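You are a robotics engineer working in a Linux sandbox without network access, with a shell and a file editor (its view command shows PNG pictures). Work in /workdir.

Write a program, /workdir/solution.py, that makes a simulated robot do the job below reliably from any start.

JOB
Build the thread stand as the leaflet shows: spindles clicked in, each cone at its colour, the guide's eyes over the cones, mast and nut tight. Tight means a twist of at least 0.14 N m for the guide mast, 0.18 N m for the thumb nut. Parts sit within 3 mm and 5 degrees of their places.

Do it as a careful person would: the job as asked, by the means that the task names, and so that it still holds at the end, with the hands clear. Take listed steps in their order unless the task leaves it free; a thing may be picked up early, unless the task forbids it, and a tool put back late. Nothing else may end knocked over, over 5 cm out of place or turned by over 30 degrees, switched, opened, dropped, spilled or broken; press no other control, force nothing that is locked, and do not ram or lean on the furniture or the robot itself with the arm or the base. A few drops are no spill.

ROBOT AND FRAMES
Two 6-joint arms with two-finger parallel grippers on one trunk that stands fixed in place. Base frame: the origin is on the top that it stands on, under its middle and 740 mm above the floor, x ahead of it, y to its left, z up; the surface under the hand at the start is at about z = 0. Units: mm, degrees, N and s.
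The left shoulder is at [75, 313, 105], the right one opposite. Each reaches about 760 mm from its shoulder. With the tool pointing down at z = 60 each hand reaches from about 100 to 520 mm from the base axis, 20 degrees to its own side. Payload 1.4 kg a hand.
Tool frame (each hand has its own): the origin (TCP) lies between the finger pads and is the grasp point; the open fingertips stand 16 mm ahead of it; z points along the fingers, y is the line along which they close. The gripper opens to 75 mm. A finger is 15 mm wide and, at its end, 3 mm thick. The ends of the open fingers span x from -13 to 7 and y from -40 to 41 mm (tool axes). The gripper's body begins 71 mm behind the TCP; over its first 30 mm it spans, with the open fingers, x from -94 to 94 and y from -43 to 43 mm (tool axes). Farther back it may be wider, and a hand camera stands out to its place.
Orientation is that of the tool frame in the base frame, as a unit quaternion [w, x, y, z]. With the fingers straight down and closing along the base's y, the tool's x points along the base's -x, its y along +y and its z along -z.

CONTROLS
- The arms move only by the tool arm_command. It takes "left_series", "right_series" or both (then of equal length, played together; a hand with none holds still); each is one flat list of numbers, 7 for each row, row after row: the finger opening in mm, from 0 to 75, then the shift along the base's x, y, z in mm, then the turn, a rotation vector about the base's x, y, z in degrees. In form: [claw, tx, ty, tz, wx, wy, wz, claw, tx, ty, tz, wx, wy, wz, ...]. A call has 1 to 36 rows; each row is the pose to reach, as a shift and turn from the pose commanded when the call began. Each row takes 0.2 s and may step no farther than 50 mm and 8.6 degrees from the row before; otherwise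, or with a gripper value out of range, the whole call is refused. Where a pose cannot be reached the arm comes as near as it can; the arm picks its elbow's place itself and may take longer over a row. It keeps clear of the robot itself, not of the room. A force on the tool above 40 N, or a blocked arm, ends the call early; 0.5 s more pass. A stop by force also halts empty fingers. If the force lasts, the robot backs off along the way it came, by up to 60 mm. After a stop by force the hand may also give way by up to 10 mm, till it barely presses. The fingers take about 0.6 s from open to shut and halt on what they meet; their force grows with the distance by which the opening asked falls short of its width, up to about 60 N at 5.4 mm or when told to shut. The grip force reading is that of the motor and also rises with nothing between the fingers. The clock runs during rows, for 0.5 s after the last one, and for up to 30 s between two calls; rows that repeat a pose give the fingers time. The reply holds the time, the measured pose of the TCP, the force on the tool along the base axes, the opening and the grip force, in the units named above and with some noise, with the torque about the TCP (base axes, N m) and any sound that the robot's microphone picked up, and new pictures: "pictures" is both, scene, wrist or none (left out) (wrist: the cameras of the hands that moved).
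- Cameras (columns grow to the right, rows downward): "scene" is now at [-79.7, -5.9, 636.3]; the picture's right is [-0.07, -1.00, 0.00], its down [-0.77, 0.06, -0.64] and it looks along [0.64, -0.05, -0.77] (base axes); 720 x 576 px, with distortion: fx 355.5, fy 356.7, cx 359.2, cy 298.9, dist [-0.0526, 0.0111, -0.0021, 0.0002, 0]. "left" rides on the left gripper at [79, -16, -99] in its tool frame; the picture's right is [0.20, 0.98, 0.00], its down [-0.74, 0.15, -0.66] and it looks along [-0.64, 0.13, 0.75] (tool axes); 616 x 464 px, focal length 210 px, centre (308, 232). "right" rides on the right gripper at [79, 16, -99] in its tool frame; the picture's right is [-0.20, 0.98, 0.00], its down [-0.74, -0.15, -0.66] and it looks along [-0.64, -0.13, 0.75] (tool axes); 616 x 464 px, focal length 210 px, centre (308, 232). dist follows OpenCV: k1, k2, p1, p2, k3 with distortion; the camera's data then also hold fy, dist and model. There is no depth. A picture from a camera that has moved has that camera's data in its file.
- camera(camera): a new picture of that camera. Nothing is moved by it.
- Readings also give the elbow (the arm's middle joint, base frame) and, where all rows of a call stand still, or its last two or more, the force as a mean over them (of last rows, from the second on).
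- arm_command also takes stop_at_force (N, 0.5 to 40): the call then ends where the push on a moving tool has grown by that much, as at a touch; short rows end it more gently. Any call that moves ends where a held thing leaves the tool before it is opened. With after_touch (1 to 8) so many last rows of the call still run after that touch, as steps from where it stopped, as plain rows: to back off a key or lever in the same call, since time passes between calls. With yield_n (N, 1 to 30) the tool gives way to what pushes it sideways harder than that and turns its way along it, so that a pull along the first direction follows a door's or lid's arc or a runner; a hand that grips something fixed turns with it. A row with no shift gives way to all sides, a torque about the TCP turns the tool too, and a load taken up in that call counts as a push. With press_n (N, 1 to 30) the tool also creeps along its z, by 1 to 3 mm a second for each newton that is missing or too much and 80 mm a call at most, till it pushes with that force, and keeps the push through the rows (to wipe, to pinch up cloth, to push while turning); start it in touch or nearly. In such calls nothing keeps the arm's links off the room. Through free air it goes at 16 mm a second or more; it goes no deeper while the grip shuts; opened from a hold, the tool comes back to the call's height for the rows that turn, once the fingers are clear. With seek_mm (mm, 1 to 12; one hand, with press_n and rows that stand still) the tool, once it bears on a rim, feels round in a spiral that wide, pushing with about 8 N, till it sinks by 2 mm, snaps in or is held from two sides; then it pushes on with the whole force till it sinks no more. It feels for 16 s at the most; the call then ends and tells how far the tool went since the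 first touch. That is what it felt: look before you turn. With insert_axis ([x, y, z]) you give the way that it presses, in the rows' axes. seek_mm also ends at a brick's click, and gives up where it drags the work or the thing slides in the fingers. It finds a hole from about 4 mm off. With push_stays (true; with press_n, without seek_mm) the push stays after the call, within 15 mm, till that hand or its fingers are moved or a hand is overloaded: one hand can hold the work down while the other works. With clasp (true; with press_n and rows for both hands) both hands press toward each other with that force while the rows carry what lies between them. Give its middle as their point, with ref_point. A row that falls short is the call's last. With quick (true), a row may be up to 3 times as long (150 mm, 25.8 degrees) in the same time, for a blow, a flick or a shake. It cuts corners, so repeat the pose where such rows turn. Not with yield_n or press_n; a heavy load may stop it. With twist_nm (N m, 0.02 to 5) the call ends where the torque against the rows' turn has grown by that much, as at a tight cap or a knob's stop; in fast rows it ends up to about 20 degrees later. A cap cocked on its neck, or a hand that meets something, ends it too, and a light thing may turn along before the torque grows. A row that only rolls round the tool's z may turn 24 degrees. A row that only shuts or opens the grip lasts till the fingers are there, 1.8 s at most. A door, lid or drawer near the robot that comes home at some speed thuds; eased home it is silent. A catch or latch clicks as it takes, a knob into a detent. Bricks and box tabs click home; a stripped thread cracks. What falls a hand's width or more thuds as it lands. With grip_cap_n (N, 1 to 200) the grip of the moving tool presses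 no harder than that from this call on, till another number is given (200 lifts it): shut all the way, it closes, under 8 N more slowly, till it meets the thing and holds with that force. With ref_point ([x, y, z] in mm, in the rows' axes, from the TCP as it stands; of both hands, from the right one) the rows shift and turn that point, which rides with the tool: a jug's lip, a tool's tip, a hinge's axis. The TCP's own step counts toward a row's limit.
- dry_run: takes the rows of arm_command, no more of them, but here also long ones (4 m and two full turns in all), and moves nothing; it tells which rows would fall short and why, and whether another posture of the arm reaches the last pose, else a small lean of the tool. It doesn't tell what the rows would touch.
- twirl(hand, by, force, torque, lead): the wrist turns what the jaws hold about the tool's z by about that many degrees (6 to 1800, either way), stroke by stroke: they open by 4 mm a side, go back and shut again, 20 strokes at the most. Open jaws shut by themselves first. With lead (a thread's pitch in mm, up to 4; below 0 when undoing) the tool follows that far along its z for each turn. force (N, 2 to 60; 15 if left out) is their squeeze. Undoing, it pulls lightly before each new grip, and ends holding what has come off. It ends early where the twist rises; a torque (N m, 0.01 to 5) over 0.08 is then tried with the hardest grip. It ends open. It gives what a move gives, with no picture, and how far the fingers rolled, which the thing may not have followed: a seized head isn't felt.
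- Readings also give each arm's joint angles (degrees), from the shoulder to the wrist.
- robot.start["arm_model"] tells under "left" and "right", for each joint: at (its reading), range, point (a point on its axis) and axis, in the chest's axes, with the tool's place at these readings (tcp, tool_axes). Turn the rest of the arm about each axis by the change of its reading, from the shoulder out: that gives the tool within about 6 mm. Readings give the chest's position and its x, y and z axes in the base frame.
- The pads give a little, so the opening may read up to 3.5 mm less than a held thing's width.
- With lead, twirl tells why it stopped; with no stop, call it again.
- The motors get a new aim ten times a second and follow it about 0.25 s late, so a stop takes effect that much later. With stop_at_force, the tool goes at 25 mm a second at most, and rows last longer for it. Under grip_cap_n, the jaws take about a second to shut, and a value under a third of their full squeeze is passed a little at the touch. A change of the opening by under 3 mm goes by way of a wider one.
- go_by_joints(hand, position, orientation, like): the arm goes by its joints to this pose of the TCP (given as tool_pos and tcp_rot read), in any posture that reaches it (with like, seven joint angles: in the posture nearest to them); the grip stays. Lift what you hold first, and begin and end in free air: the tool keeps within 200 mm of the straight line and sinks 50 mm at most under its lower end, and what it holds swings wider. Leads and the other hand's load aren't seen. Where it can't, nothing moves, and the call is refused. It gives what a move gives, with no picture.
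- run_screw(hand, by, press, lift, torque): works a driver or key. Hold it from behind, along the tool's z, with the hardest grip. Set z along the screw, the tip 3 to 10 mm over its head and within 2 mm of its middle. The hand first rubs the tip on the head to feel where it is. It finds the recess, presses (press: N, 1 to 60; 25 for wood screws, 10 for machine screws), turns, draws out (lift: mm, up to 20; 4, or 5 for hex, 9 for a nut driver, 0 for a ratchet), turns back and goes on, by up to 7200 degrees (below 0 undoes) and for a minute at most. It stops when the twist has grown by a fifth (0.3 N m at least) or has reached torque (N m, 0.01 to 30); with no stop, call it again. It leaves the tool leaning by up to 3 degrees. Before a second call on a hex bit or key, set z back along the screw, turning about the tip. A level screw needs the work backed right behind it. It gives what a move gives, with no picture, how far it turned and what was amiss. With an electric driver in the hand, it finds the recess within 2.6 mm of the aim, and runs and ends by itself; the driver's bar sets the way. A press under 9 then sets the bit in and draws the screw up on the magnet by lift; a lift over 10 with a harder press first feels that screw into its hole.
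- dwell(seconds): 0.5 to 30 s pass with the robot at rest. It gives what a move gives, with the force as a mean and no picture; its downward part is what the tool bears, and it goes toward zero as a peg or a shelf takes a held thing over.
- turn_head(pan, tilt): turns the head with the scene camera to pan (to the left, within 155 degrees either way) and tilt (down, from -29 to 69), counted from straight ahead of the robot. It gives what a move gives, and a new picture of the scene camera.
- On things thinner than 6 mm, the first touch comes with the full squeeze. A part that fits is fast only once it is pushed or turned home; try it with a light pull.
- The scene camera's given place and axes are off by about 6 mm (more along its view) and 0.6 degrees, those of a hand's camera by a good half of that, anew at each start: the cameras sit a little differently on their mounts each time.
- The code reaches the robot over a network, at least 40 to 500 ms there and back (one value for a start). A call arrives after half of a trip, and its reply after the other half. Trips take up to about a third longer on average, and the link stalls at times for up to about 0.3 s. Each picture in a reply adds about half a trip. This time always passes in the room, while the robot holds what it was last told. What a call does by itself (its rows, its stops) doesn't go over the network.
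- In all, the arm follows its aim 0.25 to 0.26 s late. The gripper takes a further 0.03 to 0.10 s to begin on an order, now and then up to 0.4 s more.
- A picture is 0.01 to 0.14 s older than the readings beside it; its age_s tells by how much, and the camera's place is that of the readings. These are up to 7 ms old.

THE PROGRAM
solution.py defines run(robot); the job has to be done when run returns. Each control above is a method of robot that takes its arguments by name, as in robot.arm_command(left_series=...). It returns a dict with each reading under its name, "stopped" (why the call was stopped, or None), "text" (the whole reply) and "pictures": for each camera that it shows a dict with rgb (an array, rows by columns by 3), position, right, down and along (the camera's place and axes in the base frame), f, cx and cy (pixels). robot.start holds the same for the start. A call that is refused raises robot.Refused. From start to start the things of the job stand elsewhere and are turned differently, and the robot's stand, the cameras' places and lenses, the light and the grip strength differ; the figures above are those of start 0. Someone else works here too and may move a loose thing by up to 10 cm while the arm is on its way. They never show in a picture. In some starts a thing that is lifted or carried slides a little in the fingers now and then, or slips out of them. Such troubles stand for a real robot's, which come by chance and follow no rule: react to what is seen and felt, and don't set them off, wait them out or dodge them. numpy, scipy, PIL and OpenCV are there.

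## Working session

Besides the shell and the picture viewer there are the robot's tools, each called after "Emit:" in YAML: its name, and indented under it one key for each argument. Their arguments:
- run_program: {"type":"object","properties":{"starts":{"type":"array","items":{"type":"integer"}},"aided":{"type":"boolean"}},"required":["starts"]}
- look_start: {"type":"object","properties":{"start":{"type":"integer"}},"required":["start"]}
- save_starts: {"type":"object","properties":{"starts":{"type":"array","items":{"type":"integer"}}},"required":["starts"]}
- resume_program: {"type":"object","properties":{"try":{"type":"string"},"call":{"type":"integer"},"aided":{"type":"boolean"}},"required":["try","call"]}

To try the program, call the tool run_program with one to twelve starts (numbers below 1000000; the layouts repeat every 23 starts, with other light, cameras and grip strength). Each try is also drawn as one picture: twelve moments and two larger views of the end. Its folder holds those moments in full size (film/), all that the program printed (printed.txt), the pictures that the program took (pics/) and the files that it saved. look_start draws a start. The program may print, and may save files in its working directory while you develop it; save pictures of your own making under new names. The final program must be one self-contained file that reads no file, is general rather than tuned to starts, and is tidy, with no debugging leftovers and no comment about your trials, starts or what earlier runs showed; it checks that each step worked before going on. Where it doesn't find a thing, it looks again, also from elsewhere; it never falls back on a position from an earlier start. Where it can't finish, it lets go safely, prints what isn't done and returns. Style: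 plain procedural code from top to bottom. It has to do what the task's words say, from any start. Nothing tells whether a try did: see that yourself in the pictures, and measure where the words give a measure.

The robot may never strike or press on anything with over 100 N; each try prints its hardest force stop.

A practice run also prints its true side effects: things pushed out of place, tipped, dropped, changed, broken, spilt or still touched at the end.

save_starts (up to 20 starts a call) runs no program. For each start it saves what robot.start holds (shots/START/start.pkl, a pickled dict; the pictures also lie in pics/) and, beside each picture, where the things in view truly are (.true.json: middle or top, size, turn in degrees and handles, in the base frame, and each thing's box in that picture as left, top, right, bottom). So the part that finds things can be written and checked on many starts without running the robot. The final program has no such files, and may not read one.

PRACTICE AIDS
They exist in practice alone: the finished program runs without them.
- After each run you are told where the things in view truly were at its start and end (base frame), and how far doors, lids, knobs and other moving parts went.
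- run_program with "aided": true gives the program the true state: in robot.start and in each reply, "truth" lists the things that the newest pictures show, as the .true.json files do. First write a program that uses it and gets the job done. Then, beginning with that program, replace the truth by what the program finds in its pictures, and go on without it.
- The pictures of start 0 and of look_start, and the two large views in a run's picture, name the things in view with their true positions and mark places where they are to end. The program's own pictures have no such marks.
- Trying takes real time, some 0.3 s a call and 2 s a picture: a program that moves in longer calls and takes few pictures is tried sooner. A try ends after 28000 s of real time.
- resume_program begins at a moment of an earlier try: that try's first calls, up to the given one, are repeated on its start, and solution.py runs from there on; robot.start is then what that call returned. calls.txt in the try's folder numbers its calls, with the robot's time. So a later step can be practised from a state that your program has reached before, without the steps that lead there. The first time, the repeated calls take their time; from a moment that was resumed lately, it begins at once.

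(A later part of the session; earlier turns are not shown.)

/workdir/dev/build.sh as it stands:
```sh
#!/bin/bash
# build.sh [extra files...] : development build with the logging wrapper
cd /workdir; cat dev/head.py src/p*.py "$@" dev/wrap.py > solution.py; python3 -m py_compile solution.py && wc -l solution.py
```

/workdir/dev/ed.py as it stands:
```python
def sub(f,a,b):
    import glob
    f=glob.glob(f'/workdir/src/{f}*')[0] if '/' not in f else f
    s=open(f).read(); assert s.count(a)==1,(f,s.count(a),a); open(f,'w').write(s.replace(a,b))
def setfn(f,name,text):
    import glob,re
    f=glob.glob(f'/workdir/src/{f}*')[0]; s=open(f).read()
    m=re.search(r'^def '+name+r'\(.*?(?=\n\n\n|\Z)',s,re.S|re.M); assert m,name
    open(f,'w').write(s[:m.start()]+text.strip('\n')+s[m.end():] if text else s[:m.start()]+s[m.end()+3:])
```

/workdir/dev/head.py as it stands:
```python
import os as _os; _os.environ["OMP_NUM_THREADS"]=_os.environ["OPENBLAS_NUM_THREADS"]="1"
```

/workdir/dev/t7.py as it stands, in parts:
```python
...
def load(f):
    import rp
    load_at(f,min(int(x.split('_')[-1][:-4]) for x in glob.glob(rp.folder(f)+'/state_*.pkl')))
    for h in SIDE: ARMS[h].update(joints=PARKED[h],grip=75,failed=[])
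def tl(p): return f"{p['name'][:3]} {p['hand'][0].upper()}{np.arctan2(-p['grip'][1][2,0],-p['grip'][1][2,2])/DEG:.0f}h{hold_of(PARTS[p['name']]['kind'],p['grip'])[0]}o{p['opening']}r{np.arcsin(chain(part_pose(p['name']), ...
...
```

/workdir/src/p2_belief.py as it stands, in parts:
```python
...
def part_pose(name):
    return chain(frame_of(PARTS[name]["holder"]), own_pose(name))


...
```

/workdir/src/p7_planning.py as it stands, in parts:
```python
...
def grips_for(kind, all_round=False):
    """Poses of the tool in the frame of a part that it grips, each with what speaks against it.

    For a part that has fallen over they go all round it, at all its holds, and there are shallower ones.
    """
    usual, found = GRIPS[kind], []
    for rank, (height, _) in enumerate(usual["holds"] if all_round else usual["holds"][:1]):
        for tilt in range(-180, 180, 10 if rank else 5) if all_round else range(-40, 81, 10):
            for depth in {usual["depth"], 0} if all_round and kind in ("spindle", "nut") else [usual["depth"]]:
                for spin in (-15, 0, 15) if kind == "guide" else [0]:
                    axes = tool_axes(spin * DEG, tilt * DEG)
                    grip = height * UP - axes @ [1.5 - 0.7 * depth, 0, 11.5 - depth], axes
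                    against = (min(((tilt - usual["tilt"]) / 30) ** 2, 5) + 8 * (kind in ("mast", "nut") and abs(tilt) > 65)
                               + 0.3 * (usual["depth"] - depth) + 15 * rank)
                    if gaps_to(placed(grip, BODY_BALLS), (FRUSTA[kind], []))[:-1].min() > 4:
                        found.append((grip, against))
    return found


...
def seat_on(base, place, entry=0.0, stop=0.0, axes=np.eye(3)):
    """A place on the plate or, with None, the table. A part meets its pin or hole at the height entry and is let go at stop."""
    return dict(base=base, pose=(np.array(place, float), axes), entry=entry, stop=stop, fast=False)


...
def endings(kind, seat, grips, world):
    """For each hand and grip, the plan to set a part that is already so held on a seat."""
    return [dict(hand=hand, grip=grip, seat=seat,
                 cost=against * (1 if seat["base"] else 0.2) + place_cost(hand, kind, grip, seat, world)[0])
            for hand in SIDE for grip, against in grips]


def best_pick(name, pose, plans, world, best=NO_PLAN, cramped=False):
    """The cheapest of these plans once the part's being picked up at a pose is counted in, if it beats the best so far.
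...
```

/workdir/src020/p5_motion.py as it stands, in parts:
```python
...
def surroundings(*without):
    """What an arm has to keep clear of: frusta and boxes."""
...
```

```bash
cd /workdir/dev; export OMP_NUM_THREADS=1 OPENBLAS_NUM_THREADS=1; A=$(ls -d ../runs/018_* | sed 's/.*start/18:/' | grep -v png); B=$(ls -d ../runs/020_* | sed 's/.*start/20:/'| grep -v png); echo $A $B
(timeout 550 python3 t7.py $A > /tmp/a.txt 2>&1 &
timeout 550 python3 t7.py $B > /tmp/b.txt 2>&1; wait); cat /tmp/a.txt /tmp/b.txt
```

```text
18:47 18:48 18:53 18:54 18:59 18:63 18:73 18:74 18:79 18:83 18:84 18:85 20:101 20:103 20:104 20:108 20:110 20:112 20:113 20:114 20:92 20:93 20:95 20:97
18:47 ad:ada L-30h9o57r-0/7 (0s)
18:48 ad:ada L-10h9o57r-0/9>[130.  60.]l0 ada R40h9o57r0/1 (3s)
18:53 nu:nut R0h18o52r0/5>[ 410. -280.]l0 nut R40h18o52r0/0 (3s)
18:54 ad:ada L20h9o57r0/7>[150.  60.]l0 ada R40h9o57r0/3 (3s)
18:63 pa:pad L-30h8o75r-0/7 (0s)
18:79 re:red R50h80o66r0/5>[330. 160.]l0 red L50h80o66r0/1 (3s)
18:84 ad:ada L-20h9o57r-0/7 (0s)
20:103 re:red R50h80o66r-0/5>[270. 160.]l0 red L50h80o66r0/1 (3s)
20:110 pa:pad L-20h8o75r-0/6 (1s)
20:110 nu:nut L50h18o52r-0/7 (0s)
20:112 pa:pad L10h8o75r-0/6 (0s)
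20:112 ad:ada L40h9o57r-0/8 (1s)
20:112 ad:ada L-30h9o57r-0/8 (1s)
20:113 pa:pad R40h8o75r0/6 (0s)
20:93 ad:ada L-30h9o57r-0/7 (0s)
20:95 ma:mas L70h155o50r0/9 (0s)
20:95 pa:pad L-30h8o75r-0/7 (0s)
```

```bash
cd /workdir/dev; export OMP_NUM_THREADS=1 OPENBLAS_NUM_THREADS=1; (DROP=0.04 timeout 500 python3 smoke.py 18:47 18:53 18:73 18:79 > /tmp/a.txt 2>&1 &
DROP=0.04 SEED=5 timeout 500 python3 smoke.py 20:92 20:104 20:108 20:97 > /tmp/b.txt 2>&1; wait); cat /tmp/a.txt /tmp/b.txt | grep -v "^Trying again, as \(drop\|force\)\|fell" | cut -c1-250
```

```text
18:47 [299, 745.7] cpu 56 tight travels [-2] screw [136, 104] [('spindle 2', 23), ('spindle 2', 8), ('adapter 1', 7)]
18:53 [280, 732.4] cpu 49 tight travels [] screw [148, 124] [('spindle 0', 13)]
18:73 [244, 559.4000000000007] cpu 18 tight travels [] screw [128, 108] []
18:79 [259, 655.5] cpu 27 tight travels [] screw [140, 116] [('spindle 3', 8)]
20:92 [272, 704.6000000000001] cpu 25 tight travels [] screw [128, 104] []
20:104 [347, 1059.6999999999996] cpu 71 tight travels [-6] screw [142, 116] [('spindle 1', 9), ('spindle 3', 11), ('guide', 7), ('guide', 7)]
20:108 [301, 858.5] cpu 63 tight travels [-8, -8] screw [134, 104] [('spindle 3', 13), ('spindle 3', 18)]
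20:97 [362, 1036.6000000000001] cpu 118 tight travels [] screw [134, 114] [('spindle 0', 22), ('spindle 2', 25), ('spindle 2', 12)]
```

```bash
cd /workdir/runs; for f in 0{16,17,18,20}_*/dbg.txt; do awk -v f=$f '/PLAN (mast|nut)/{if(p)print f,p,n; p=$3" "$6; n=0; next} /PLAN/{if(p)print f,p,n; p=""} / aim /{n++} END{if(p)print f,p,n}' $f; done | awk '$4>0{k=$2" "$3; s[k]=s[k]" "$4} END{for(k in s)print k,s[k]}' | sort
```

```text
mast 40.00  4 1 1 1 1 1
mast 50.00  1 1 1 1 1 1 1 1 1 2 1 1 1
mast 60.00  1 1
mast 80.00  2 12
mast 85.00  12
nut 40.00  3 1 1 2 1 6 1 1 1 1 3
nut 50.00  1
nut 60.00  1
nut 65.00  1
```

```bash
cd /workdir/runs; grep "PLAN mast" 0{16,17,18,20}_*/dbg.txt | tr -s ' ' | cut -c1-140 | awk '$7>55'; cd ../dev; cat > /tmp/q.py <<'EOF'
__name__='x'
exec(open('t7.py').read())
load('20:95')
print(part_pose('mast')[0], part_pose('plate')[0])
seat=seat_on('plate',[0,0,0],13)
g=grips_for('mast'); w=surroundings('mast')
for p in endings('mast',seat,g,w):
    b=best_pick('mast',part_pose('mast'),[p],w)
    if b['cost']<99: print(tl(b), p['cost'], b['cost'])
EOF
python3 /tmp/q.py
```

```text
017_start47/dbg.txt:[51] PLAN mast right 0.47 40.00 [ 187.13 -419.36 -0.01] [0. 0. 0.]
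017_start48/dbg.txt:[45] PLAN mast left 1.71 80.00 [ 168.51 -383.14 0. ] [0. 0. 0.]
017_start49/dbg.txt:[34] PLAN mast left 0.78 70.00 [ 143.13 -346.81 -0. ] [0. 0. 0.]
017_start52/dbg.txt:[31] PLAN mast left 0.06 50.00 [ 151.19 -214.04 0.01] [0. 0. 0.]
017_start53/dbg.txt:[52] PLAN mast right 0.04 50.00 [ 292.06 -493.03 0.01] [0. 0. 0.]
017_start54/dbg.txt:[52] PLAN mast right 0.05 50.00 [ 323.02 -467.38 0.02] [0. 0. 0.]
017_start55/dbg.txt:[58] PLAN mast right 0.04 50.00 [ 187.47 -532.25 -0.01] [0. 0. 0.]
017_start58/dbg.txt:[57] PLAN mast right 0.22 40.00 [ 234.87 -396.89 -0.02] [0. 0. 0.]
017_start59/dbg.txt:[46] PLAN mast left 0.18 40.00 [ 109.34 -138.16 -0.03] [0. 0. 0.]
017_start63/dbg.txt:[54] PLAN mast right 0.05 50.00 [ 361. -337.82 0.01] [0. 0. 0.]
017_start65/dbg.txt:[42] PLAN mast left 0.05 50.00 [ 172.1 -173.06 0.01] [0. 0. 0.]
017_start68/dbg.txt:[48] PLAN mast right 0.06 50.00 [ 312.54 -211.53 0.01] [0. 0. 0.]
018_start47/dbg.txt:[51] PLAN mast right 0.48 40.00 [ 187.23 -418.68 0. ] [0. 0. 0.]
018_start48/dbg.txt:[45] PLAN mast left 1.73 80.00 [ 166.38 -381.58 -0. ] [0. 0. 0.]
018_start53/dbg.txt:[52] PLAN mast right 0.06 50.00 [ 292.46 -492.24 -0.03] [0. 0. 0.]
018_start54/dbg.txt:[58] PLAN mast right 0.06 50.00 [ 327.78 -468.37 -0.07] [0. 0. 0.]
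018_start59/dbg.txt:[46] PLAN mast left 0.19 40.00 [ 108.01 -137.81 -0.02] [0. 0. 0.]
018_start59/dbg.txt:[78] PLAN mast left 0.21 40.00 [ 112.5 -138.19 -0. ] [0. 0. 0.]
018_start63/dbg.txt:[54] PLAN mast right 0.05 50.00 [ 359.77 -336.97 0.01] [0. 0. 0.]
018_start73/dbg.txt:[46] PLAN mast left 0.08 50.00 [193.01 -89.65 -0.06] [0. 0. 0.]
018_start74/dbg.txt:[48] PLAN mast right 0.05 50.00 [ 293.37 -455.73 -0.02] [0. 0. 0.]
018_start79/dbg.txt:[52] PLAN mast right 0.06 50.00 [ 328.1 -473.29 -0.05] [0. 0. 0.]
018_start83/dbg.txt:[48] PLAN mast left 0.51 60.00 [ 189.89 -319.88 -0. ] [0. 0. 0.]
018_start84/dbg.txt:[45] PLAN mast left 0.11 40.00 [ 65.6 -79.85 -0.02] [0. 0. 0.]
018_start85/dbg.txt:[52] PLAN mast right 0.60 40.00 [ 203.01 -394.43 -0.06] [0. 0. 0.]
020_start101/dbg.txt:[58] PLAN mast right 0.05 50.00 [ 182.28 -535.54 -0.02] [0. 0. 0.]
020_start101/dbg.txt:[88] PLAN mast right 0.04 50.00 [ 384.84 -322.2 -0.05] [0. 0. 0.]
020_start103/dbg.txt:[58] PLAN mast right 0.05 50.00 [ 275.99 -564.9 -0.02] [0. 0. 0.]
020_start104/dbg.txt:[51] PLAN mast right 0.21 40.00 [ 234.74 -398.79 -0.03] [0. 0. 0.]
020_start104/dbg.txt:[107] PLAN mast left 20.36 90.00 [ 296.55 -298.59 16.56] [237.74 457.31 17. ]
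020_start104/dbg.txt:[132] PLAN mast left 2.32 80.00 [234.08 455.97 17.01] [0. 0. 0.]
020_start104/dbg.txt:[247] PLAN mast left 0.05 50.00 [354.52 158.71 0.02] [0. 0. 0.]
020_start108/dbg.txt:[52] PLAN mast right 0.70 40.00 [ 195.39 -399.74 -0.04] [0. 0. 0.]
020_start108/dbg.txt:[82] PLAN mast right 0.81 40.00 [ 191.68 -397.35 -0. ] [0. 0. 0.]
020_start110/dbg.txt:[52] PLAN mast right 0.04 50.00 [ 406.81 -543.43 -0.01] [0. 0. 0.]
020_start110/dbg.txt:[80] PLAN mast right 0.04 50.00 [ 402.01 -540.07 -0.01] [0. 0. 0.]
020_start112/dbg.txt:[48] PLAN mast left 0.07 50.00 [ 107.14 -136.86 -0.03] [0. 0. 0.]
020_start113/dbg.txt:[52] PLAN mast right 0.16 40.00 [ 179.28 -471.85 -0.03] [0. 0. 0.]
020_start114/dbg.txt:[48] PLAN mast right 0.07 50.00 [ 313.1 -205.33 -0.05] [0. 0. 0.]
020_start92/dbg.txt:[51] PLAN mast right 0.12 40.00 [ 239.53 -434.94 -0.04] [0. 0. 0.]
020_start92/dbg.txt:[85] PLAN mast right 0.06 50.00 [ 404.01 -195.05 -0.01] [0. 0. 0.]
020_start93/dbg.txt:[51] PLAN mast right 0.49 40.00 [ 187.89 -415.58 -0.01] [0. 0. 0.]
020_start93/dbg.txt:[83] PLAN mast right 0.61 40.00 [ 183.62 -413.53 0.03] [0. 0. 0.]
020_start95/dbg.txt:[30] PLAN mast left 0.78 70.00 [ 142.12 -341.46 -0. ] [0. 0. 0.]
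020_start95/dbg.txt:[66] PLAN mast left 0.62 60.00 [ 143.91 -328.01 0. ] [0. 0. 0.]
020_start97/dbg.txt:[51] PLAN mast right 0.05 50.00 [ 295.68 -460.12 -0. ] [0. 0. 0.]
020_start97/dbg.txt:[574] PLAN mast left 7.63 85.00 [363.7 -23.67 17.02] [0. 0. 0.]
[ 142.12 -341.46   -0.  ] [351.38  47.54  17.04]
mas L70h155o50r0/9 8.714310899651151 8.782433755062932
mas L80h155o50r0/10 9.428380717081073 9.592008787940653
```

```bash
cd /workdir/dev; python3 - <<'EOF'
from ed import *
sub("p7","abs(tilt) > 65","abs(tilt) > 70")
EOF
./build.sh; cp -r ../src ../src021
```

```text
2446 solution.py
```

Emit:
run_program:
  starts: [115,117,118,121,124,126,127,133,134,135,136,137]

```text
start 115: the program ran to its end; ended at 1729 s after 780 calls; force stops 0; side effects: none; picture: runs/021_start115/film.png
truly, at the start (base frame, mm): felt pad middle [177.0, 162.0, 5.0], turned -60.0 degrees; cone adapter middle [363.0, 368.0, 17.0], turned -119.0 degrees; red overlock cone middle [565.0, -216.0, 53.0], turned 169.0 degrees; felt pad middle [279.0, 229.0, 5.0], turned -56.0 degrees; cone adapter middle [436.0, 359.0, 17.0], turned 91.0 degrees; blue overlock cone middle [396.0, -340.0, 53.0], turned -42.0 degrees; felt pad middle [514.0, 158.0, 5.0], turned 83.0 degrees; cone adapter middle [521.0, 513.0, 17.0], turned -22.0 degrees; yellow overlock cone middle [535.0, -307.0, 53.0], turned 134.0 degrees; felt pad middle [399.0, 257.0, 5.0], turned 137.0 degrees; cone adapter middle [347.0, 444.0, 17.0], turned 1.0 degrees; green overlock cone middle [444.0, -235.0, 53.0], turned 74.0 degrees; thread guide middle [202.0, -180.0, 8.0], turned -75.0 degrees; spindle middle [501.0, 382.0, 62.0], turned -91.0 degrees; spindle middle [500.0, 338.0, 62.0], turned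 -91.0 degrees; spindle middle [499.0, 294.0, 62.0], turned -91.0 degrees
truly, at the end (base frame, mm): felt pad middle [410.0, -6.0, 22.0], turned -32.0 degrees; red overlock cone middle [410.0, 107.0, 80.0], turned 153.0 degrees; felt pad middle [298.0, -6.0, 22.0], turned -64.0 degrees; blue overlock cone middle [411.0, -6.0, 80.0], turned 33.0 degrees; felt pad middle [298.0, 106.0, 22.0], turned 67.0 degrees; yellow overlock cone middle [299.0, 107.0, 80.0], turned 149.0 degrees; felt pad middle [410.0, 106.0, 22.0], turned 61.0 degrees; green overlock cone middle [297.0, -8.0, 80.0], turned 104.0 degrees; thread guide middle [353.0, 50.0, 190.0], turned 1.0 degrees; guide mast middle [354.0, 50.0, 113.0], turned 163.0 degrees; thumb nut middle [354.0, 50.0, 210.0], turned 60.0 degrees
Done: mast.
Done: spindles.
Trying again, as the right arm was stopped: stopped in row 7 (right hand): the held thing left the tool; the commanded pose is now the measured one.
Done: felt pads.
Done: adapters.
Done: cones.
Done: guide.
Done: thumb nut.
calls 781 cpu 104 real 2865

start 117: the program ran to its end; ended at 2160 s after 1145 calls; force stops 0; side effects: none; picture: runs/021_start117/film.png
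truly, at the start (base frame, mm): felt pad middle [462.0, 187.0, 5.0], turned 173.0 degrees; cone adapter middle [280.0, 459.0, 17.0], turned 159.0 degrees; red overlock cone middle [478.0, -203.0, 53.0], turned -64.0 degrees; felt pad middle [220.0, 568.0, 5.0], turned 63.0 degrees; cone adapter middle [138.0, 239.0, 17.0], turned -142.0 degrees; blue overlock cone middle [343.0, -410.0, 53.0], turned 88.0 degrees; felt pad middle [224.0, 278.0, 5.0], turned 6.0 degrees; cone adapter middle [277.0, 348.0, 17.0], turned 103.0 degrees; yellow overlock cone middle [625.0, -269.0, 53.0], turned -153.0 degrees; felt pad middle [534.0, 447.0, 5.0], turned -164.0 degrees; cone adapter middle [171.0, 449.0, 17.0], turned -111.0 degrees; green overlock cone middle [489.0, -16.0, 53.0], turned -95.0 degrees; thread guide middle [210.0, -104.0, 8.0], turned -76.0 degrees; spindle middle [402.0, 428.0, 62.0], turned -77.0 degrees; spindle middle [412.0, 385.0, 62.0], turned -77.0 degrees; spindle middle [424.0, 340.0, 62.0], turned -78.0 degrees
truly, at the end (base frame, mm): felt pad middle [360.0, 44.0, 22.0], turned -171.0 degrees; red overlock cone middle [359.0, 155.0, 80.0], turned -80.0 degrees; felt pad middle [360.0, 156.0, 22.0], turned 2.0 degrees; blue overlock cone middle [360.0, 45.0, 80.0], turned 179.0 degrees; felt pad middle [248.0, 44.0, 22.0], turned 56.0 degrees; yellow overlock cone middle [248.0, 156.0, 80.0], turned -138.0 degrees; felt pad middle [248.0, 156.0, 22.0], turned -163.0 degrees; green overlock cone middle [247.0, 43.0, 80.0], turned -64.0 degrees; thread guide middle [305.0, 100.0, 190.0], turned -90.0 degrees; guide mast middle [304.0, 100.0, 113.0], turned -63.0 degrees; thumb nut middle [304.0, 100.0, 210.0], turned -14.0 degrees
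Done: mast.
Done: spindles.
Trying again, as the pad is not where it was.
Done: felt pads.
Done: adapters.
Done: cones.
Done: guide.
Trying again, as the right arm was stopped: stopped in row 9 (right hand): the held thing left the tool; the commanded pose is now the measured one.
Trying again, as the nut is not where it was.
Trying again, as the nut does not go on.
Trying again, as the nut does not go on.
Trying again, as the nut does not go on.
Done: thumb nut.
calls 1146 cpu 178 real 3460

start 118: the program ran to its end; ended at 1504 s after 735 calls; force stops 0; side effects: none; picture: runs/021_start118/film.png
truly, at the start (base frame, mm): felt pad middle [382.0, 272.0, 5.0], turned 51.0 degrees; cone adapter middle [488.0, 552.0, 17.0], turned -120.0 degrees; red overlock cone middle [456.0, -178.0, 53.0], turned -129.0 degrees; felt pad middle [160.0, 287.0, 5.0], turned -96.0 degrees; cone adapter middle [227.0, 415.0, 17.0], turned 115.0 degrees; blue overlock cone middle [455.0, -323.0, 53.0], turned 116.0 degrees; felt pad middle [531.0, 40.0, 5.0], turned 65.0 degrees; cone adapter middle [355.0, 498.0, 17.0], turned -164.0 degrees; yellow overlock cone middle [351.0, -428.0, 53.0], turned -73.0 degrees; felt pad middle [628.0, 315.0, 5.0], turned 78.0 degrees; cone adapter middle [359.0, 427.0, 17.0], turned 177.0 degrees; green overlock cone middle [548.0, -100.0, 53.0], turned -26.0 degrees; thread guide middle [263.0, -187.0, 8.0], turned -82.0 degrees; spindle middle [492.0, 391.0, 62.0], turned -85.0 degrees; spindle middle [496.0, 347.0, 62.0], turned -85.0 degrees; spindle middle [500.0, 303.0, 62.0], turned -85.0 degrees
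truly, at the end (base frame, mm): felt pad middle [409.0, 106.0, 22.0], turned -40.0 degrees; red overlock cone middle [408.0, 108.0, 80.0], turned -144.0 degrees; felt pad middle [298.0, -6.0, 22.0], turned 85.0 degrees; blue overlock cone middle [410.0, -7.0, 80.0], turned -169.0 degrees; felt pad middle [410.0, -6.0, 22.0], turned 80.0 degrees; yellow overlock cone middle [298.0, 106.0, 80.0], turned -43.0 degrees; felt pad middle [297.0, 106.0, 22.0], turned 78.0 degrees; green overlock cone middle [298.0, -6.0, 80.0], turned -11.0 degrees; thread guide middle [354.0, 50.0, 190.0], turned -91.0 degrees; guide mast middle [354.0, 50.0, 113.0], turned -47.0 degrees; thumb nut middle [354.0, 50.0, 210.0], turned -135.0 degrees
Trying again, as the mast needs another grip to be screwed.
Done: mast.
Done: spindles.
Done: felt pads.
Done: adapters.
Done: cones.
Done: guide.
Done: thumb nut.
calls 736 cpu 95 real 2495

start 121: the simulator could not run this start; take another

start 124: the program ran to its end; ended at 1719 s after 838 calls; force stops 0; side effects: none; picture: runs/021_start124/film.png
truly, at the start (base frame, mm): felt pad middle [136.0, -2.0, 5.0], turned -9.0 degrees; cone adapter middle [504.0, 36.0, 17.0], turned 161.0 degrees; red overlock cone middle [438.0, -294.0, 53.0], turned -98.0 degrees; felt pad middle [150.0, 177.0, 5.0], turned 105.0 degrees; cone adapter middle [583.0, 329.0, 17.0], turned -153.0 degrees; blue overlock cone middle [373.0, -412.0, 53.0], turned -127.0 degrees; felt pad middle [572.0, 210.0, 5.0], turned -151.0 degrees; cone adapter middle [346.0, 319.0, 17.0], turned 104.0 degrees; yellow overlock cone middle [467.0, -431.0, 53.0], turned -33.0 degrees; felt pad middle [351.0, 427.0, 5.0], turned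 -33.0 degrees; cone adapter middle [372.0, 103.0, 17.0], turned 125.0 degrees; green overlock cone middle [524.0, -235.0, 53.0], turned 95.0 degrees; thread guide middle [265.0, -263.0, 8.0], turned -46.0 degrees; spindle middle [423.0, 311.0, 62.0], turned -65.0 degrees; spindle middle [442.0, 271.0, 62.0], turned -65.0 degrees; spindle middle [460.0, 231.0, 62.0], turned -65.0 degrees
truly, at the end (base frame, mm): felt pad middle [410.0, -106.0, 22.0], turned -10.0 degrees; red overlock cone middle [410.0, 8.0, 80.0], turned -69.0 degrees; felt pad middle [298.0, -106.0, 22.0], turned 44.0 degrees; blue overlock cone middle [409.0, -107.0, 80.0], turned -51.0 degrees; felt pad middle [298.0, 6.0, 22.0], turned -136.0 degrees; yellow overlock cone middle [298.0, 8.0, 80.0], turned -4.0 degrees; felt pad middle [410.0, 6.0, 22.0], turned -153.0 degrees; green overlock cone middle [297.0, -107.0, 80.0], turned 126.0 degrees; thread guide middle [354.0, -49.0, 190.0], turned 0.0 degrees; guide mast middle [354.0, -50.0, 113.0], turned -22.0 degrees; thumb nut middle [354.0, -50.0, 210.0], turned 131.0 degrees
Done: mast.
Done: spindles.
Done: felt pads.
Done: adapters.
Done: cones.
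Done: guide.
Done: thumb nut.
calls 839 cpu 109 real 2735

start 126: the program ran to its end; ended at 1664 s after 823 calls; force stops 0; side effects: none; picture: runs/021_start126/film.png
truly, at the start (base frame, mm): felt pad middle [315.0, 465.0, 5.0], turned -98.0 degrees; cone adapter middle [474.0, 336.0, 17.0], turned 92.0 degrees; red overlock cone middle [598.0, -312.0, 53.0], turned -179.0 degrees; felt pad middle [190.0, 3.0, 5.0], turned 61.0 degrees; cone adapter middle [254.0, 360.0, 17.0], turned -122.0 degrees; blue overlock cone middle [328.0, -450.0, 53.0], turned -69.0 degrees; felt pad middle [521.0, 7.0, 5.0], turned 105.0 degrees; cone adapter middle [284.0, 248.0, 17.0], turned -86.0 degrees; yellow overlock cone middle [518.0, -411.0, 53.0], turned 63.0 degrees; felt pad middle [457.0, 405.0, 5.0], turned 159.0 degrees; cone adapter middle [531.0, 168.0, 17.0], turned 73.0 degrees; green overlock cone middle [497.0, -226.0, 53.0], turned 126.0 degrees; thread guide middle [347.0, -257.0, 8.0], turned -107.0 degrees; spindle middle [461.0, 248.0, 62.0], turned -115.0 degrees; spindle middle [436.0, 209.0, 62.0], turned -115.0 degrees; spindle middle [418.0, 169.0, 62.0], turned -115.0 degrees
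truly, at the end (base frame, mm): red overlock cone middle [410.0, 5.0, 80.0], turned -178.0 degrees; felt pad middle [410.0, -106.0, 22.0], turned 91.0 degrees; cone adapter middle [298.0, -106.0, 44.0], turned -176.0 degrees; blue overlock cone middle [409.0, -108.0, 80.0], turned 37.0 degrees; felt pad middle [298.0, -106.0, 22.0], turned 61.0 degrees; yellow overlock cone middle [298.0, 6.0, 80.0], turned 94.0 degrees; felt pad middle [298.0, 6.0, 22.0], turned 130.0 degrees; green overlock cone middle [297.0, -107.0, 80.0], turned 156.0 degrees; thread guide middle [355.0, -50.0, 190.0], turned -91.0 degrees; spindle middle [298.0, 6.0, 59.0], turned -154.0 degrees; spindle middle [298.0, -106.0, 59.0], turned -121.0 degrees; guide mast middle [354.0, -50.0, 113.0], turned -67.0 degrees; thumb nut middle [354.0, -50.0, 210.0], turned -118.0 degrees
Done: mast.
Trying again, as the rack came up with the spindle.
Done: spindles.
Trying again, as the pad is not where it was.
Done: felt pads.
Done: adapters.
Done: cones.
Done: guide.
Done: thumb nut.
calls 824 cpu 113 real 2709

start 127: the program ran to its end; ended at 1829 s after 852 calls; force stops 0; side effects: none; picture: runs/021_start127/film.png
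truly, at the start (base frame, mm): felt pad middle [257.0, 204.0, 5.0], turned 57.0 degrees; cone adapter middle [233.0, 286.0, 17.0], turned -164.0 degrees; red overlock cone middle [557.0, -239.0, 53.0], turned -77.0 degrees; felt pad middle [461.0, -9.0, 5.0], turned -18.0 degrees; cone adapter middle [340.0, 409.0, 17.0], turned -115.0 degrees; blue overlock cone middle [299.0, -472.0, 53.0], turned -97.0 degrees; felt pad middle [114.0, 20.0, 5.0], turned 38.0 degrees; cone adapter middle [352.0, 477.0, 17.0], turned 170.0 degrees; yellow overlock cone middle [468.0, -369.0, 53.0], turned 118.0 degrees; felt pad middle [90.0, 164.0, 5.0], turned -176.0 degrees; cone adapter middle [563.0, 348.0, 17.0], turned -26.0 degrees; green overlock cone middle [461.0, -206.0, 53.0], turned -169.0 degrees; thread guide middle [328.0, -225.0, 8.0], turned 96.0 degrees; spindle middle [443.0, 350.0, 62.0], turned -96.0 degrees; spindle middle [439.0, 306.0, 62.0], turned -96.0 degrees; spindle middle [434.0, 262.0, 62.0], turned -96.0 degrees
truly, at the end (base frame, mm): felt pad middle [248.0, 57.0, 22.0], turned -5.0 degrees; red overlock cone middle [360.0, 56.0, 80.0], turned -92.0 degrees; felt pad middle [248.0, -55.0, 22.0], turned -49.0 degrees; blue overlock cone middle [360.0, -57.0, 80.0], turned 6.0 degrees; felt pad middle [360.0, 56.0, 22.0], turned 52.0 degrees; yellow overlock cone middle [247.0, 58.0, 80.0], turned 166.0 degrees; felt pad middle [361.0, -56.0, 22.0], turned -178.0 degrees; green overlock cone middle [246.0, -56.0, 80.0], turned -139.0 degrees; thread guide middle [304.0, -1.0, 190.0], turned -180.0 degrees; guide mast middle [304.0, 0.0, 113.0], turned 56.0 degrees; thumb nut middle [304.0, 0.0, 210.0], turned -79.0 degrees
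Trying again, as the mast has slipped.
Trying again, as the mast has slipped.
Trying again, as the mast is not where it was.
Done: mast.
Done: spindles.
Done: felt pads.
Done: adapters.
Done: cones.
Done: guide.
Done: thumb nut.
calls 853 cpu 144 real 2950

start 133: the program ran to its end; ended at 1580 s after 756 calls; force stops 0; side effects: none; picture: runs/021_start133/film.png
truly, at the start (base frame, mm): felt pad middle [162.0, 107.0, 5.0], turned 112.0 degrees; cone adapter middle [270.0, 186.0, 17.0], turned 52.0 degrees; red overlock cone middle [444.0, -308.0, 53.0], turned -83.0 degrees; felt pad middle [158.0, 269.0, 5.0], turned 139.0 degrees; cone adapter middle [445.0, 390.0, 17.0], turned -127.0 degrees; blue overlock cone middle [468.0, -406.0, 53.0], turned -84.0 degrees; felt pad middle [315.0, 355.0, 5.0], turned 179.0 degrees; cone adapter middle [532.0, -17.0, 17.0], turned -28.0 degrees; yellow overlock cone middle [574.0, -404.0, 53.0], turned 19.0 degrees; felt pad middle [315.0, 433.0, 5.0], turned -12.0 degrees; cone adapter middle [501.0, 234.0, 17.0], turned -117.0 degrees; green overlock cone middle [527.0, -97.0, 53.0], turned -168.0 degrees; thread guide middle [311.0, -251.0, 8.0], turned -80.0 degrees; spindle middle [406.0, 272.0, 62.0], turned -103.0 degrees; spindle middle [396.0, 229.0, 62.0], turned -103.0 degrees; spindle middle [386.0, 187.0, 62.0], turned -103.0 degrees
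truly, at the end (base frame, mm): felt pad middle [409.0, -106.0, 22.0], turned 127.0 degrees; red overlock cone middle [410.0, 8.0, 80.0], turned -53.0 degrees; felt pad middle [298.0, -106.0, 22.0], turned -57.0 degrees; blue overlock cone middle [410.0, -106.0, 80.0], turned -24.0 degrees; felt pad middle [298.0, 7.0, 22.0], turned 134.0 degrees; yellow overlock cone middle [298.0, 6.0, 80.0], turned 64.0 degrees; felt pad middle [410.0, 7.0, 22.0], turned -161.0 degrees; green overlock cone middle [298.0, -107.0, 80.0], turned -168.0 degrees; thread guide middle [354.0, -50.0, 190.0], turned -90.0 degrees; guide mast middle [354.0, -50.0, 113.0], turned 113.0 degrees; thumb nut middle [354.0, -50.0, 210.0], turned -125.0 degrees
Done: mast.
Done: spindles.
Done: felt pads.
Done: adapters.
Done: cones.
Done: guide.
Done: thumb nut.
calls 757 cpu 103 real 2787

start 134: the program ran to its end; ended at 1771 s after 842 calls; force stops 0; side effects: none; picture: runs/021_start134/film.png
truly, at the start (base frame, mm): felt pad middle [463.0, 312.0, 5.0], turned -92.0 degrees; cone adapter middle [158.0, 316.0, 17.0], turned 35.0 degrees; red overlock cone middle [404.0, -139.0, 53.0], turned -107.0 degrees; felt pad middle [519.0, 656.0, 5.0], turned -8.0 degrees; cone adapter middle [272.0, 387.0, 17.0], turned -59.0 degrees; blue overlock cone middle [316.0, -220.0, 53.0], turned 46.0 degrees; felt pad middle [281.0, 470.0, 5.0], turned 139.0 degrees; cone adapter middle [360.0, 472.0, 17.0], turned 100.0 degrees; yellow overlock cone middle [501.0, -251.0, 53.0], turned 152.0 degrees; felt pad middle [172.0, 420.0, 5.0], turned -115.0 degrees; cone adapter middle [509.0, 477.0, 17.0], turned -92.0 degrees; green overlock cone middle [399.0, -43.0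, 53.0], turned -110.0 degrees; thread guide middle [230.0, -16.0, 8.0], turned 34.0 degrees; spindle middle [429.0, 540.0, 62.0], turned -86.0 degrees; spindle middle [433.0, 496.0, 62.0], turned -86.0 degrees; spindle middle [436.0, 453.0, 62.0], turned -86.0 degrees
truly, at the end (base frame, mm): felt pad middle [248.0, 144.0, 22.0], turned -47.0 degrees; red overlock cone middle [359.0, 258.0, 80.0], turned -138.0 degrees; felt pad middle [249.0, 256.0, 22.0], turned -83.0 degrees; blue overlock cone middle [359.0, 143.0, 80.0], turned 106.0 degrees; felt pad middle [360.0, 256.0, 22.0], turned 109.0 degrees; yellow overlock cone middle [249.0, 257.0, 80.0], turned 166.0 degrees; felt pad middle [360.0, 145.0, 22.0], turned 156.0 degrees; green overlock cone middle [249.0, 145.0, 80.0], turned -80.0 degrees; thread guide middle [305.0, 200.0, 190.0], turned 90.0 degrees; guide mast middle [304.0, 200.0, 113.0], turned -128.0 degrees; thumb nut middle [304.0, 200.0, 210.0], turned 71.0 degrees
Done: mast.
Done: spindles.
Done: felt pads.
Done: adapters.
Done: cones.
Done: guide.
Trying again, as the left arm was stopped: stopped in row 7 (left hand): the held thing left the tool; the commanded pose is now the measured one.
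Done: thumb nut.
calls 843 cpu 108 real 3129

start 135: the program ran to its end; ended at 1611 s after 768 calls; force stops 0; side effects: none; picture: runs/021_start135/film.png
truly, at the start (base frame, mm): felt pad middle [274.0, 685.0, 5.0], turned -116.0 degrees; cone adapter middle [503.0, 410.0, 17.0], turned 160.0 degrees; red overlock cone middle [515.0, 4.0, 53.0], turned 163.0 degrees; felt pad middle [142.0, 565.0, 5.0], turned -94.0 degrees; cone adapter middle [307.0, 574.0, 17.0], turned -66.0 degrees; blue overlock cone middle [391.0, -166.0, 53.0], turned 108.0 degrees; felt pad middle [544.0, 645.0, 5.0], turned -156.0 degrees; cone adapter middle [393.0, 563.0, 17.0], turned -129.0 degrees; yellow overlock cone middle [401.0, -64.0, 53.0], turned 180.0 degrees; felt pad middle [482.0, 235.0, 5.0], turned 74.0 degrees; cone adapter middle [144.0, 360.0, 17.0], turned 51.0 degrees; green overlock cone middle [482.0, 91.0, 53.0], turned -154.0 degrees; thread guide middle [277.0, -45.0, 8.0], turned -98.0 degrees; spindle middle [435.0, 483.0, 62.0], turned -90.0 degrees; spindle middle [434.0, 439.0, 62.0], turned -90.0 degrees; spindle middle [434.0, 395.0, 62.0], turned -90.0 degrees
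truly, at the end (base frame, mm): felt pad middle [248.0, 256.0, 22.0], turned 124.0 degrees; red overlock cone middle [359.0, 255.0, 80.0], turned 118.0 degrees; felt pad middle [360.0, 256.0, 22.0], turned -169.0 degrees; blue overlock cone middle [359.0, 143.0, 80.0], turned 168.0 degrees; felt pad middle [247.0, 144.0, 22.0], turned -140.0 degrees; yellow overlock cone middle [247.0, 254.0, 80.0], turned -120.0 degrees; felt pad middle [360.0, 144.0, 22.0], turned 165.0 degrees; green overlock cone middle [246.0, 142.0, 80.0], turned -138.0 degrees; thread guide middle [304.0, 200.0, 190.0], turned -90.0 degrees; guide mast middle [304.0, 200.0, 113.0], turned 5.0 degrees; thumb nut middle [304.0, 200.0, 210.0], turned -50.0 degrees
Done: mast.
Done: spindles.
Done: felt pads.
Done: adapters.
Done: cones.
Done: guide.
Done: thumb nut.
calls 769 cpu 99 real 2913

start 136: the program ran to its end; ended at 1494 s after 740 calls; force stops 0; side effects: none; picture: runs/021_start136/film.png
truly, at the start (base frame, mm): felt pad middle [280.0, 388.0, 5.0], turned 50.0 degrees; cone adapter middle [149.0, -3.0, 17.0], turned 168.0 degrees; red overlock cone middle [452.0, -309.0, 53.0], turned -86.0 degrees; felt pad middle [380.0, 275.0, 5.0], turned 161.0 degrees; cone adapter middle [397.0, 177.0, 17.0], turned 153.0 degrees; blue overlock cone middle [431.0, -503.0, 53.0], turned -45.0 degrees; felt pad middle [538.0, -65.0, 5.0], turned -47.0 degrees; cone adapter middle [561.0, 70.0, 17.0], turned -141.0 degrees; yellow overlock cone middle [534.0, -410.0, 53.0], turned -22.0 degrees; felt pad middle [464.0, 381.0, 5.0], turned -146.0 degrees; cone adapter middle [282.0, 253.0, 17.0], turned 159.0 degrees; green overlock cone middle [475.0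, -218.0, 53.0], turned 118.0 degrees; thread guide middle [239.0, -246.0, 8.0], turned -93.0 degrees; spindle middle [495.0, 245.0, 62.0], turned -92.0 degrees; spindle middle [494.0, 201.0, 62.0], turned -92.0 degrees; spindle middle [493.0, 157.0, 62.0], turned -92.0 degrees
truly, at the end (base frame, mm): felt pad middle [298.0, 6.0, 22.0], turned -25.0 degrees; red overlock cone middle [410.0, 6.0, 80.0], turned -56.0 degrees; felt pad middle [298.0, -106.0, 22.0], turned -169.0 degrees; blue overlock cone middle [409.0, -108.0, 80.0], turned 60.0 degrees; felt pad middle [410.0, -106.0, 22.0], turned -2.0 degrees; yellow overlock cone middle [299.0, 6.0, 80.0], turned 21.0 degrees; green overlock cone middle [299.0, -106.0, 80.0], turned 151.0 degrees; thread guide middle [354.0, -50.0, 190.0], turned -91.0 degrees; guide mast middle [354.0, -50.0, 113.0], turned 137.0 degrees; thumb nut middle [354.0, -50.0, 210.0], turned 18.0 degrees
Done: mast.
Done: spindles.
Done: felt pads.
Done: adapters.
Done: cones.
Done: guide.
Done: thumb nut.
calls 741 cpu 99 real 2633

start 137: the program ran to its end; ended at 1707 s after 747 calls; force stops 0; side effects: none; picture: runs/021_start137/film.png
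truly, at the start (base frame, mm): felt pad middle [150.0, 152.0, 5.0], turned -137.0 degrees; cone adapter middle [522.0, 213.0, 17.0], turned 5.0 degrees; red overlock cone middle [423.0, -118.0, 53.0], turned 116.0 degrees; felt pad middle [623.0, 372.0, 5.0], turned -11.0 degrees; cone adapter middle [318.0, 567.0, 17.0], turned 11.0 degrees; blue overlock cone middle [338.0, -311.0, 53.0], turned 121.0 degrees; felt pad middle [169.0, 250.0, 5.0], turned 29.0 degrees; cone adapter middle [379.0, 579.0, 17.0], turned 179.0 degrees; yellow overlock cone middle [436.0, -325.0, 53.0], turned 127.0 degrees; felt pad middle [291.0, 468.0, 5.0], turned -125.0 degrees; cone adapter middle [463.0, 663.0, 17.0], turned 29.0 degrees; green overlock cone middle [511.0, 7.0, 53.0], turned -152.0 degrees; thread guide middle [258.0, -76.0, 8.0], turned -102.0 degrees; spindle middle [464.0, 503.0, 62.0], turned -85.0 degrees; spindle middle [468.0, 459.0, 62.0], turned -85.0 degrees; spindle middle [472.0, 415.0, 62.0], turned -85.0 degrees
truly, at the end (base frame, mm): felt pad middle [410.0, 94.0, 22.0], turned -137.0 degrees; red overlock cone middle [409.0, 205.0, 80.0], turned 101.0 degrees; felt pad middle [298.0, 206.0, 22.0], turned -65.0 degrees; blue overlock cone middle [409.0, 93.0, 80.0], turned -164.0 degrees; felt pad middle [298.0, 94.0, 22.0], turned -91.0 degrees; yellow overlock cone middle [297.0, 206.0, 80.0], turned 156.0 degrees; felt pad middle [410.0, 206.0, 22.0], turned -154.0 degrees; green overlock cone middle [297.0, 94.0, 80.0], turned -123.0 degrees; thread guide middle [353.0, 149.0, 190.0], turned -90.0 degrees; guide mast middle [354.0, 150.0, 113.0], turned -127.0 degrees; thumb nut middle [354.0, 150.0, 210.0], turned -42.0 degrees
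Done: mast.
Done: spindles.
Done: felt pads.
Done: adapters.
Done: cones.
Done: guide.
Done: thumb nut.
calls 748 cpu 94 real 2772
```

```bash
cd /workdir/runs; ls 021_start117 | grep -v state; ls 021_start121 2>/dev/null | head; cat 021_start117/*.txt | grep -i -v "^\[\|^ *[0-9]" | cut -c1-300 | head -30; grep -n "TROUBLE\|PLAN nut\|PLAN mast" 021_start{117,118,127,126,134}/dbg.txt | cut -c1-200
```

```text
calls.txt
dbg.txt
film
film.png
log.pkl
pics
printed.txt
solution.py
Done: mast.
Done: spindles.
Trying again, as the pad is not where it was.
Done: felt pads.
Done: adapters.
Done: cones.
Done: guide.
Trying again, as the right arm was stopped: stopped in row 9 (right hand): the held thing left the tool; the commanded pose is now the measured one.
Trying again, as the nut is not where it was.
Trying again, as the nut does not go on.
Trying again, as the nut does not go on.
Trying again, as the nut does not go on.
Done: thumb nut.
calls 1146 cpu 178 real 3460
021_start117/dbg.txt:46:[45] PLAN mast right 2.11 30.00 [ 169.51 -379.55    0.01] [0. 0. 0.]
021_start117/dbg.txt:352:[333] TROUBLE the pad is not where it was
021_start117/dbg.txt:715:[643] PLAN nut right 0.56 40.00 [ 325.66 -310.23   -0.1 ] [  0.   0. 181.]
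021_start117/dbg.txt:728:[657] TROUBLE the right arm was stopped: stopped in row 9 (right hand): the held thing left the tool; the commanded pose is now the measured one
021_start117/dbg.txt:742:[677] PLAN nut right 12.96 -140.00 [ 376.   -277.52   24.  ] [ 364.13 -229.83   19.76]
021_start117/dbg.txt:760:[698] TROUBLE the nut is not where it was
021_start117/dbg.txt:773:[715] PLAN nut right 1.25 50.00 [ 364.18 -221.51    7.77] [  0.   0. 181.]
021_start117/dbg.txt:881:[801] TROUBLE the nut does not go on
021_start117/dbg.txt:991:[888] TROUBLE the nut does not go on
021_start117/dbg.txt:1010:[919] PLAN nut right 0.49 40.00 [ 292.42 -101.24   -0.03] [  0.   0. 181.]
021_start117/dbg.txt:1110:[998] TROUBLE the nut does not go on
021_start118/dbg.txt:36:[30] PLAN mast left 0.78 70.00 [ 139.63 -344.97    0.  ] [0. 0. 0.]
021_start118/dbg.txt:60:[52] TROUBLE the mast needs another grip to be screwed
021_start118/dbg.txt:676:[592] PLAN nut right 1.21 40.00 [ 239.49 -329.14   -0.03] [  0.   0. 181.]
021_start127/dbg.txt:50:[51] PLAN mast right 0.18 40.00 [ 243.06 -393.92   -0.02] [0. 0. 0.]
021_start127/dbg.txt:58:[60] TROUBLE the mast has slipped
021_start127/dbg.txt:61:[63] TROUBLE the mast has slipped
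021_start127/dbg.txt:74:[79] TROUBLE the mast is not where it was
021_start127/dbg.txt:87:[95] PLAN mast right 11.73 90.00 [ 317.74 -373.14   17.02] [ 470. -120.    0.]
021_start127/dbg.txt:105:[117] PLAN mast right 0.05 50.00 [ 469.48 -119.71   -0.  ] [0. 0. 0.]
021_start127/dbg.txt:792:[723] PLAN nut left 0.74 40.00 [ 197.25 -251.23   -0.17] [  0.   0. 181.]
021_start126/dbg.txt:50:[52] PLAN mast right 0.05 50.00 [ 274.41 -563.09   -0.01] [0. 0. 0.]
021_start126/dbg.txt:229:[235] TROUBLE the rack came up with the spindle
021_start126/dbg.txt:308:[302] TROUBLE the pad is not where it was
021_start126/dbg.txt:759:[689] PLAN nut right 0.46 40.00 [ 413.54 -373.2    -0.18] [  0.   0. 181.]
021_start134/dbg.txt:44:[42] PLAN mast left 0.07 50.00 [ 174.25 -172.26   -0.04] [0. 0. 0.]
021_start134/dbg.txt:673:[584] PLAN nut left 0.47 40.00 [ 292.35 -141.29   -0.04] [  0.   0. 181.]
021_start134/dbg.txt:682:[594] TROUBLE the left arm was stopped: stopped in row 7 (left hand): the held thing left the tool; the commanded pose is now the measured one
021_start134/dbg.txt:698:[621] PLAN nut right 1.49 60.00 [ 300.3  -141.32    7.75] [  0.   0. 181.]
```

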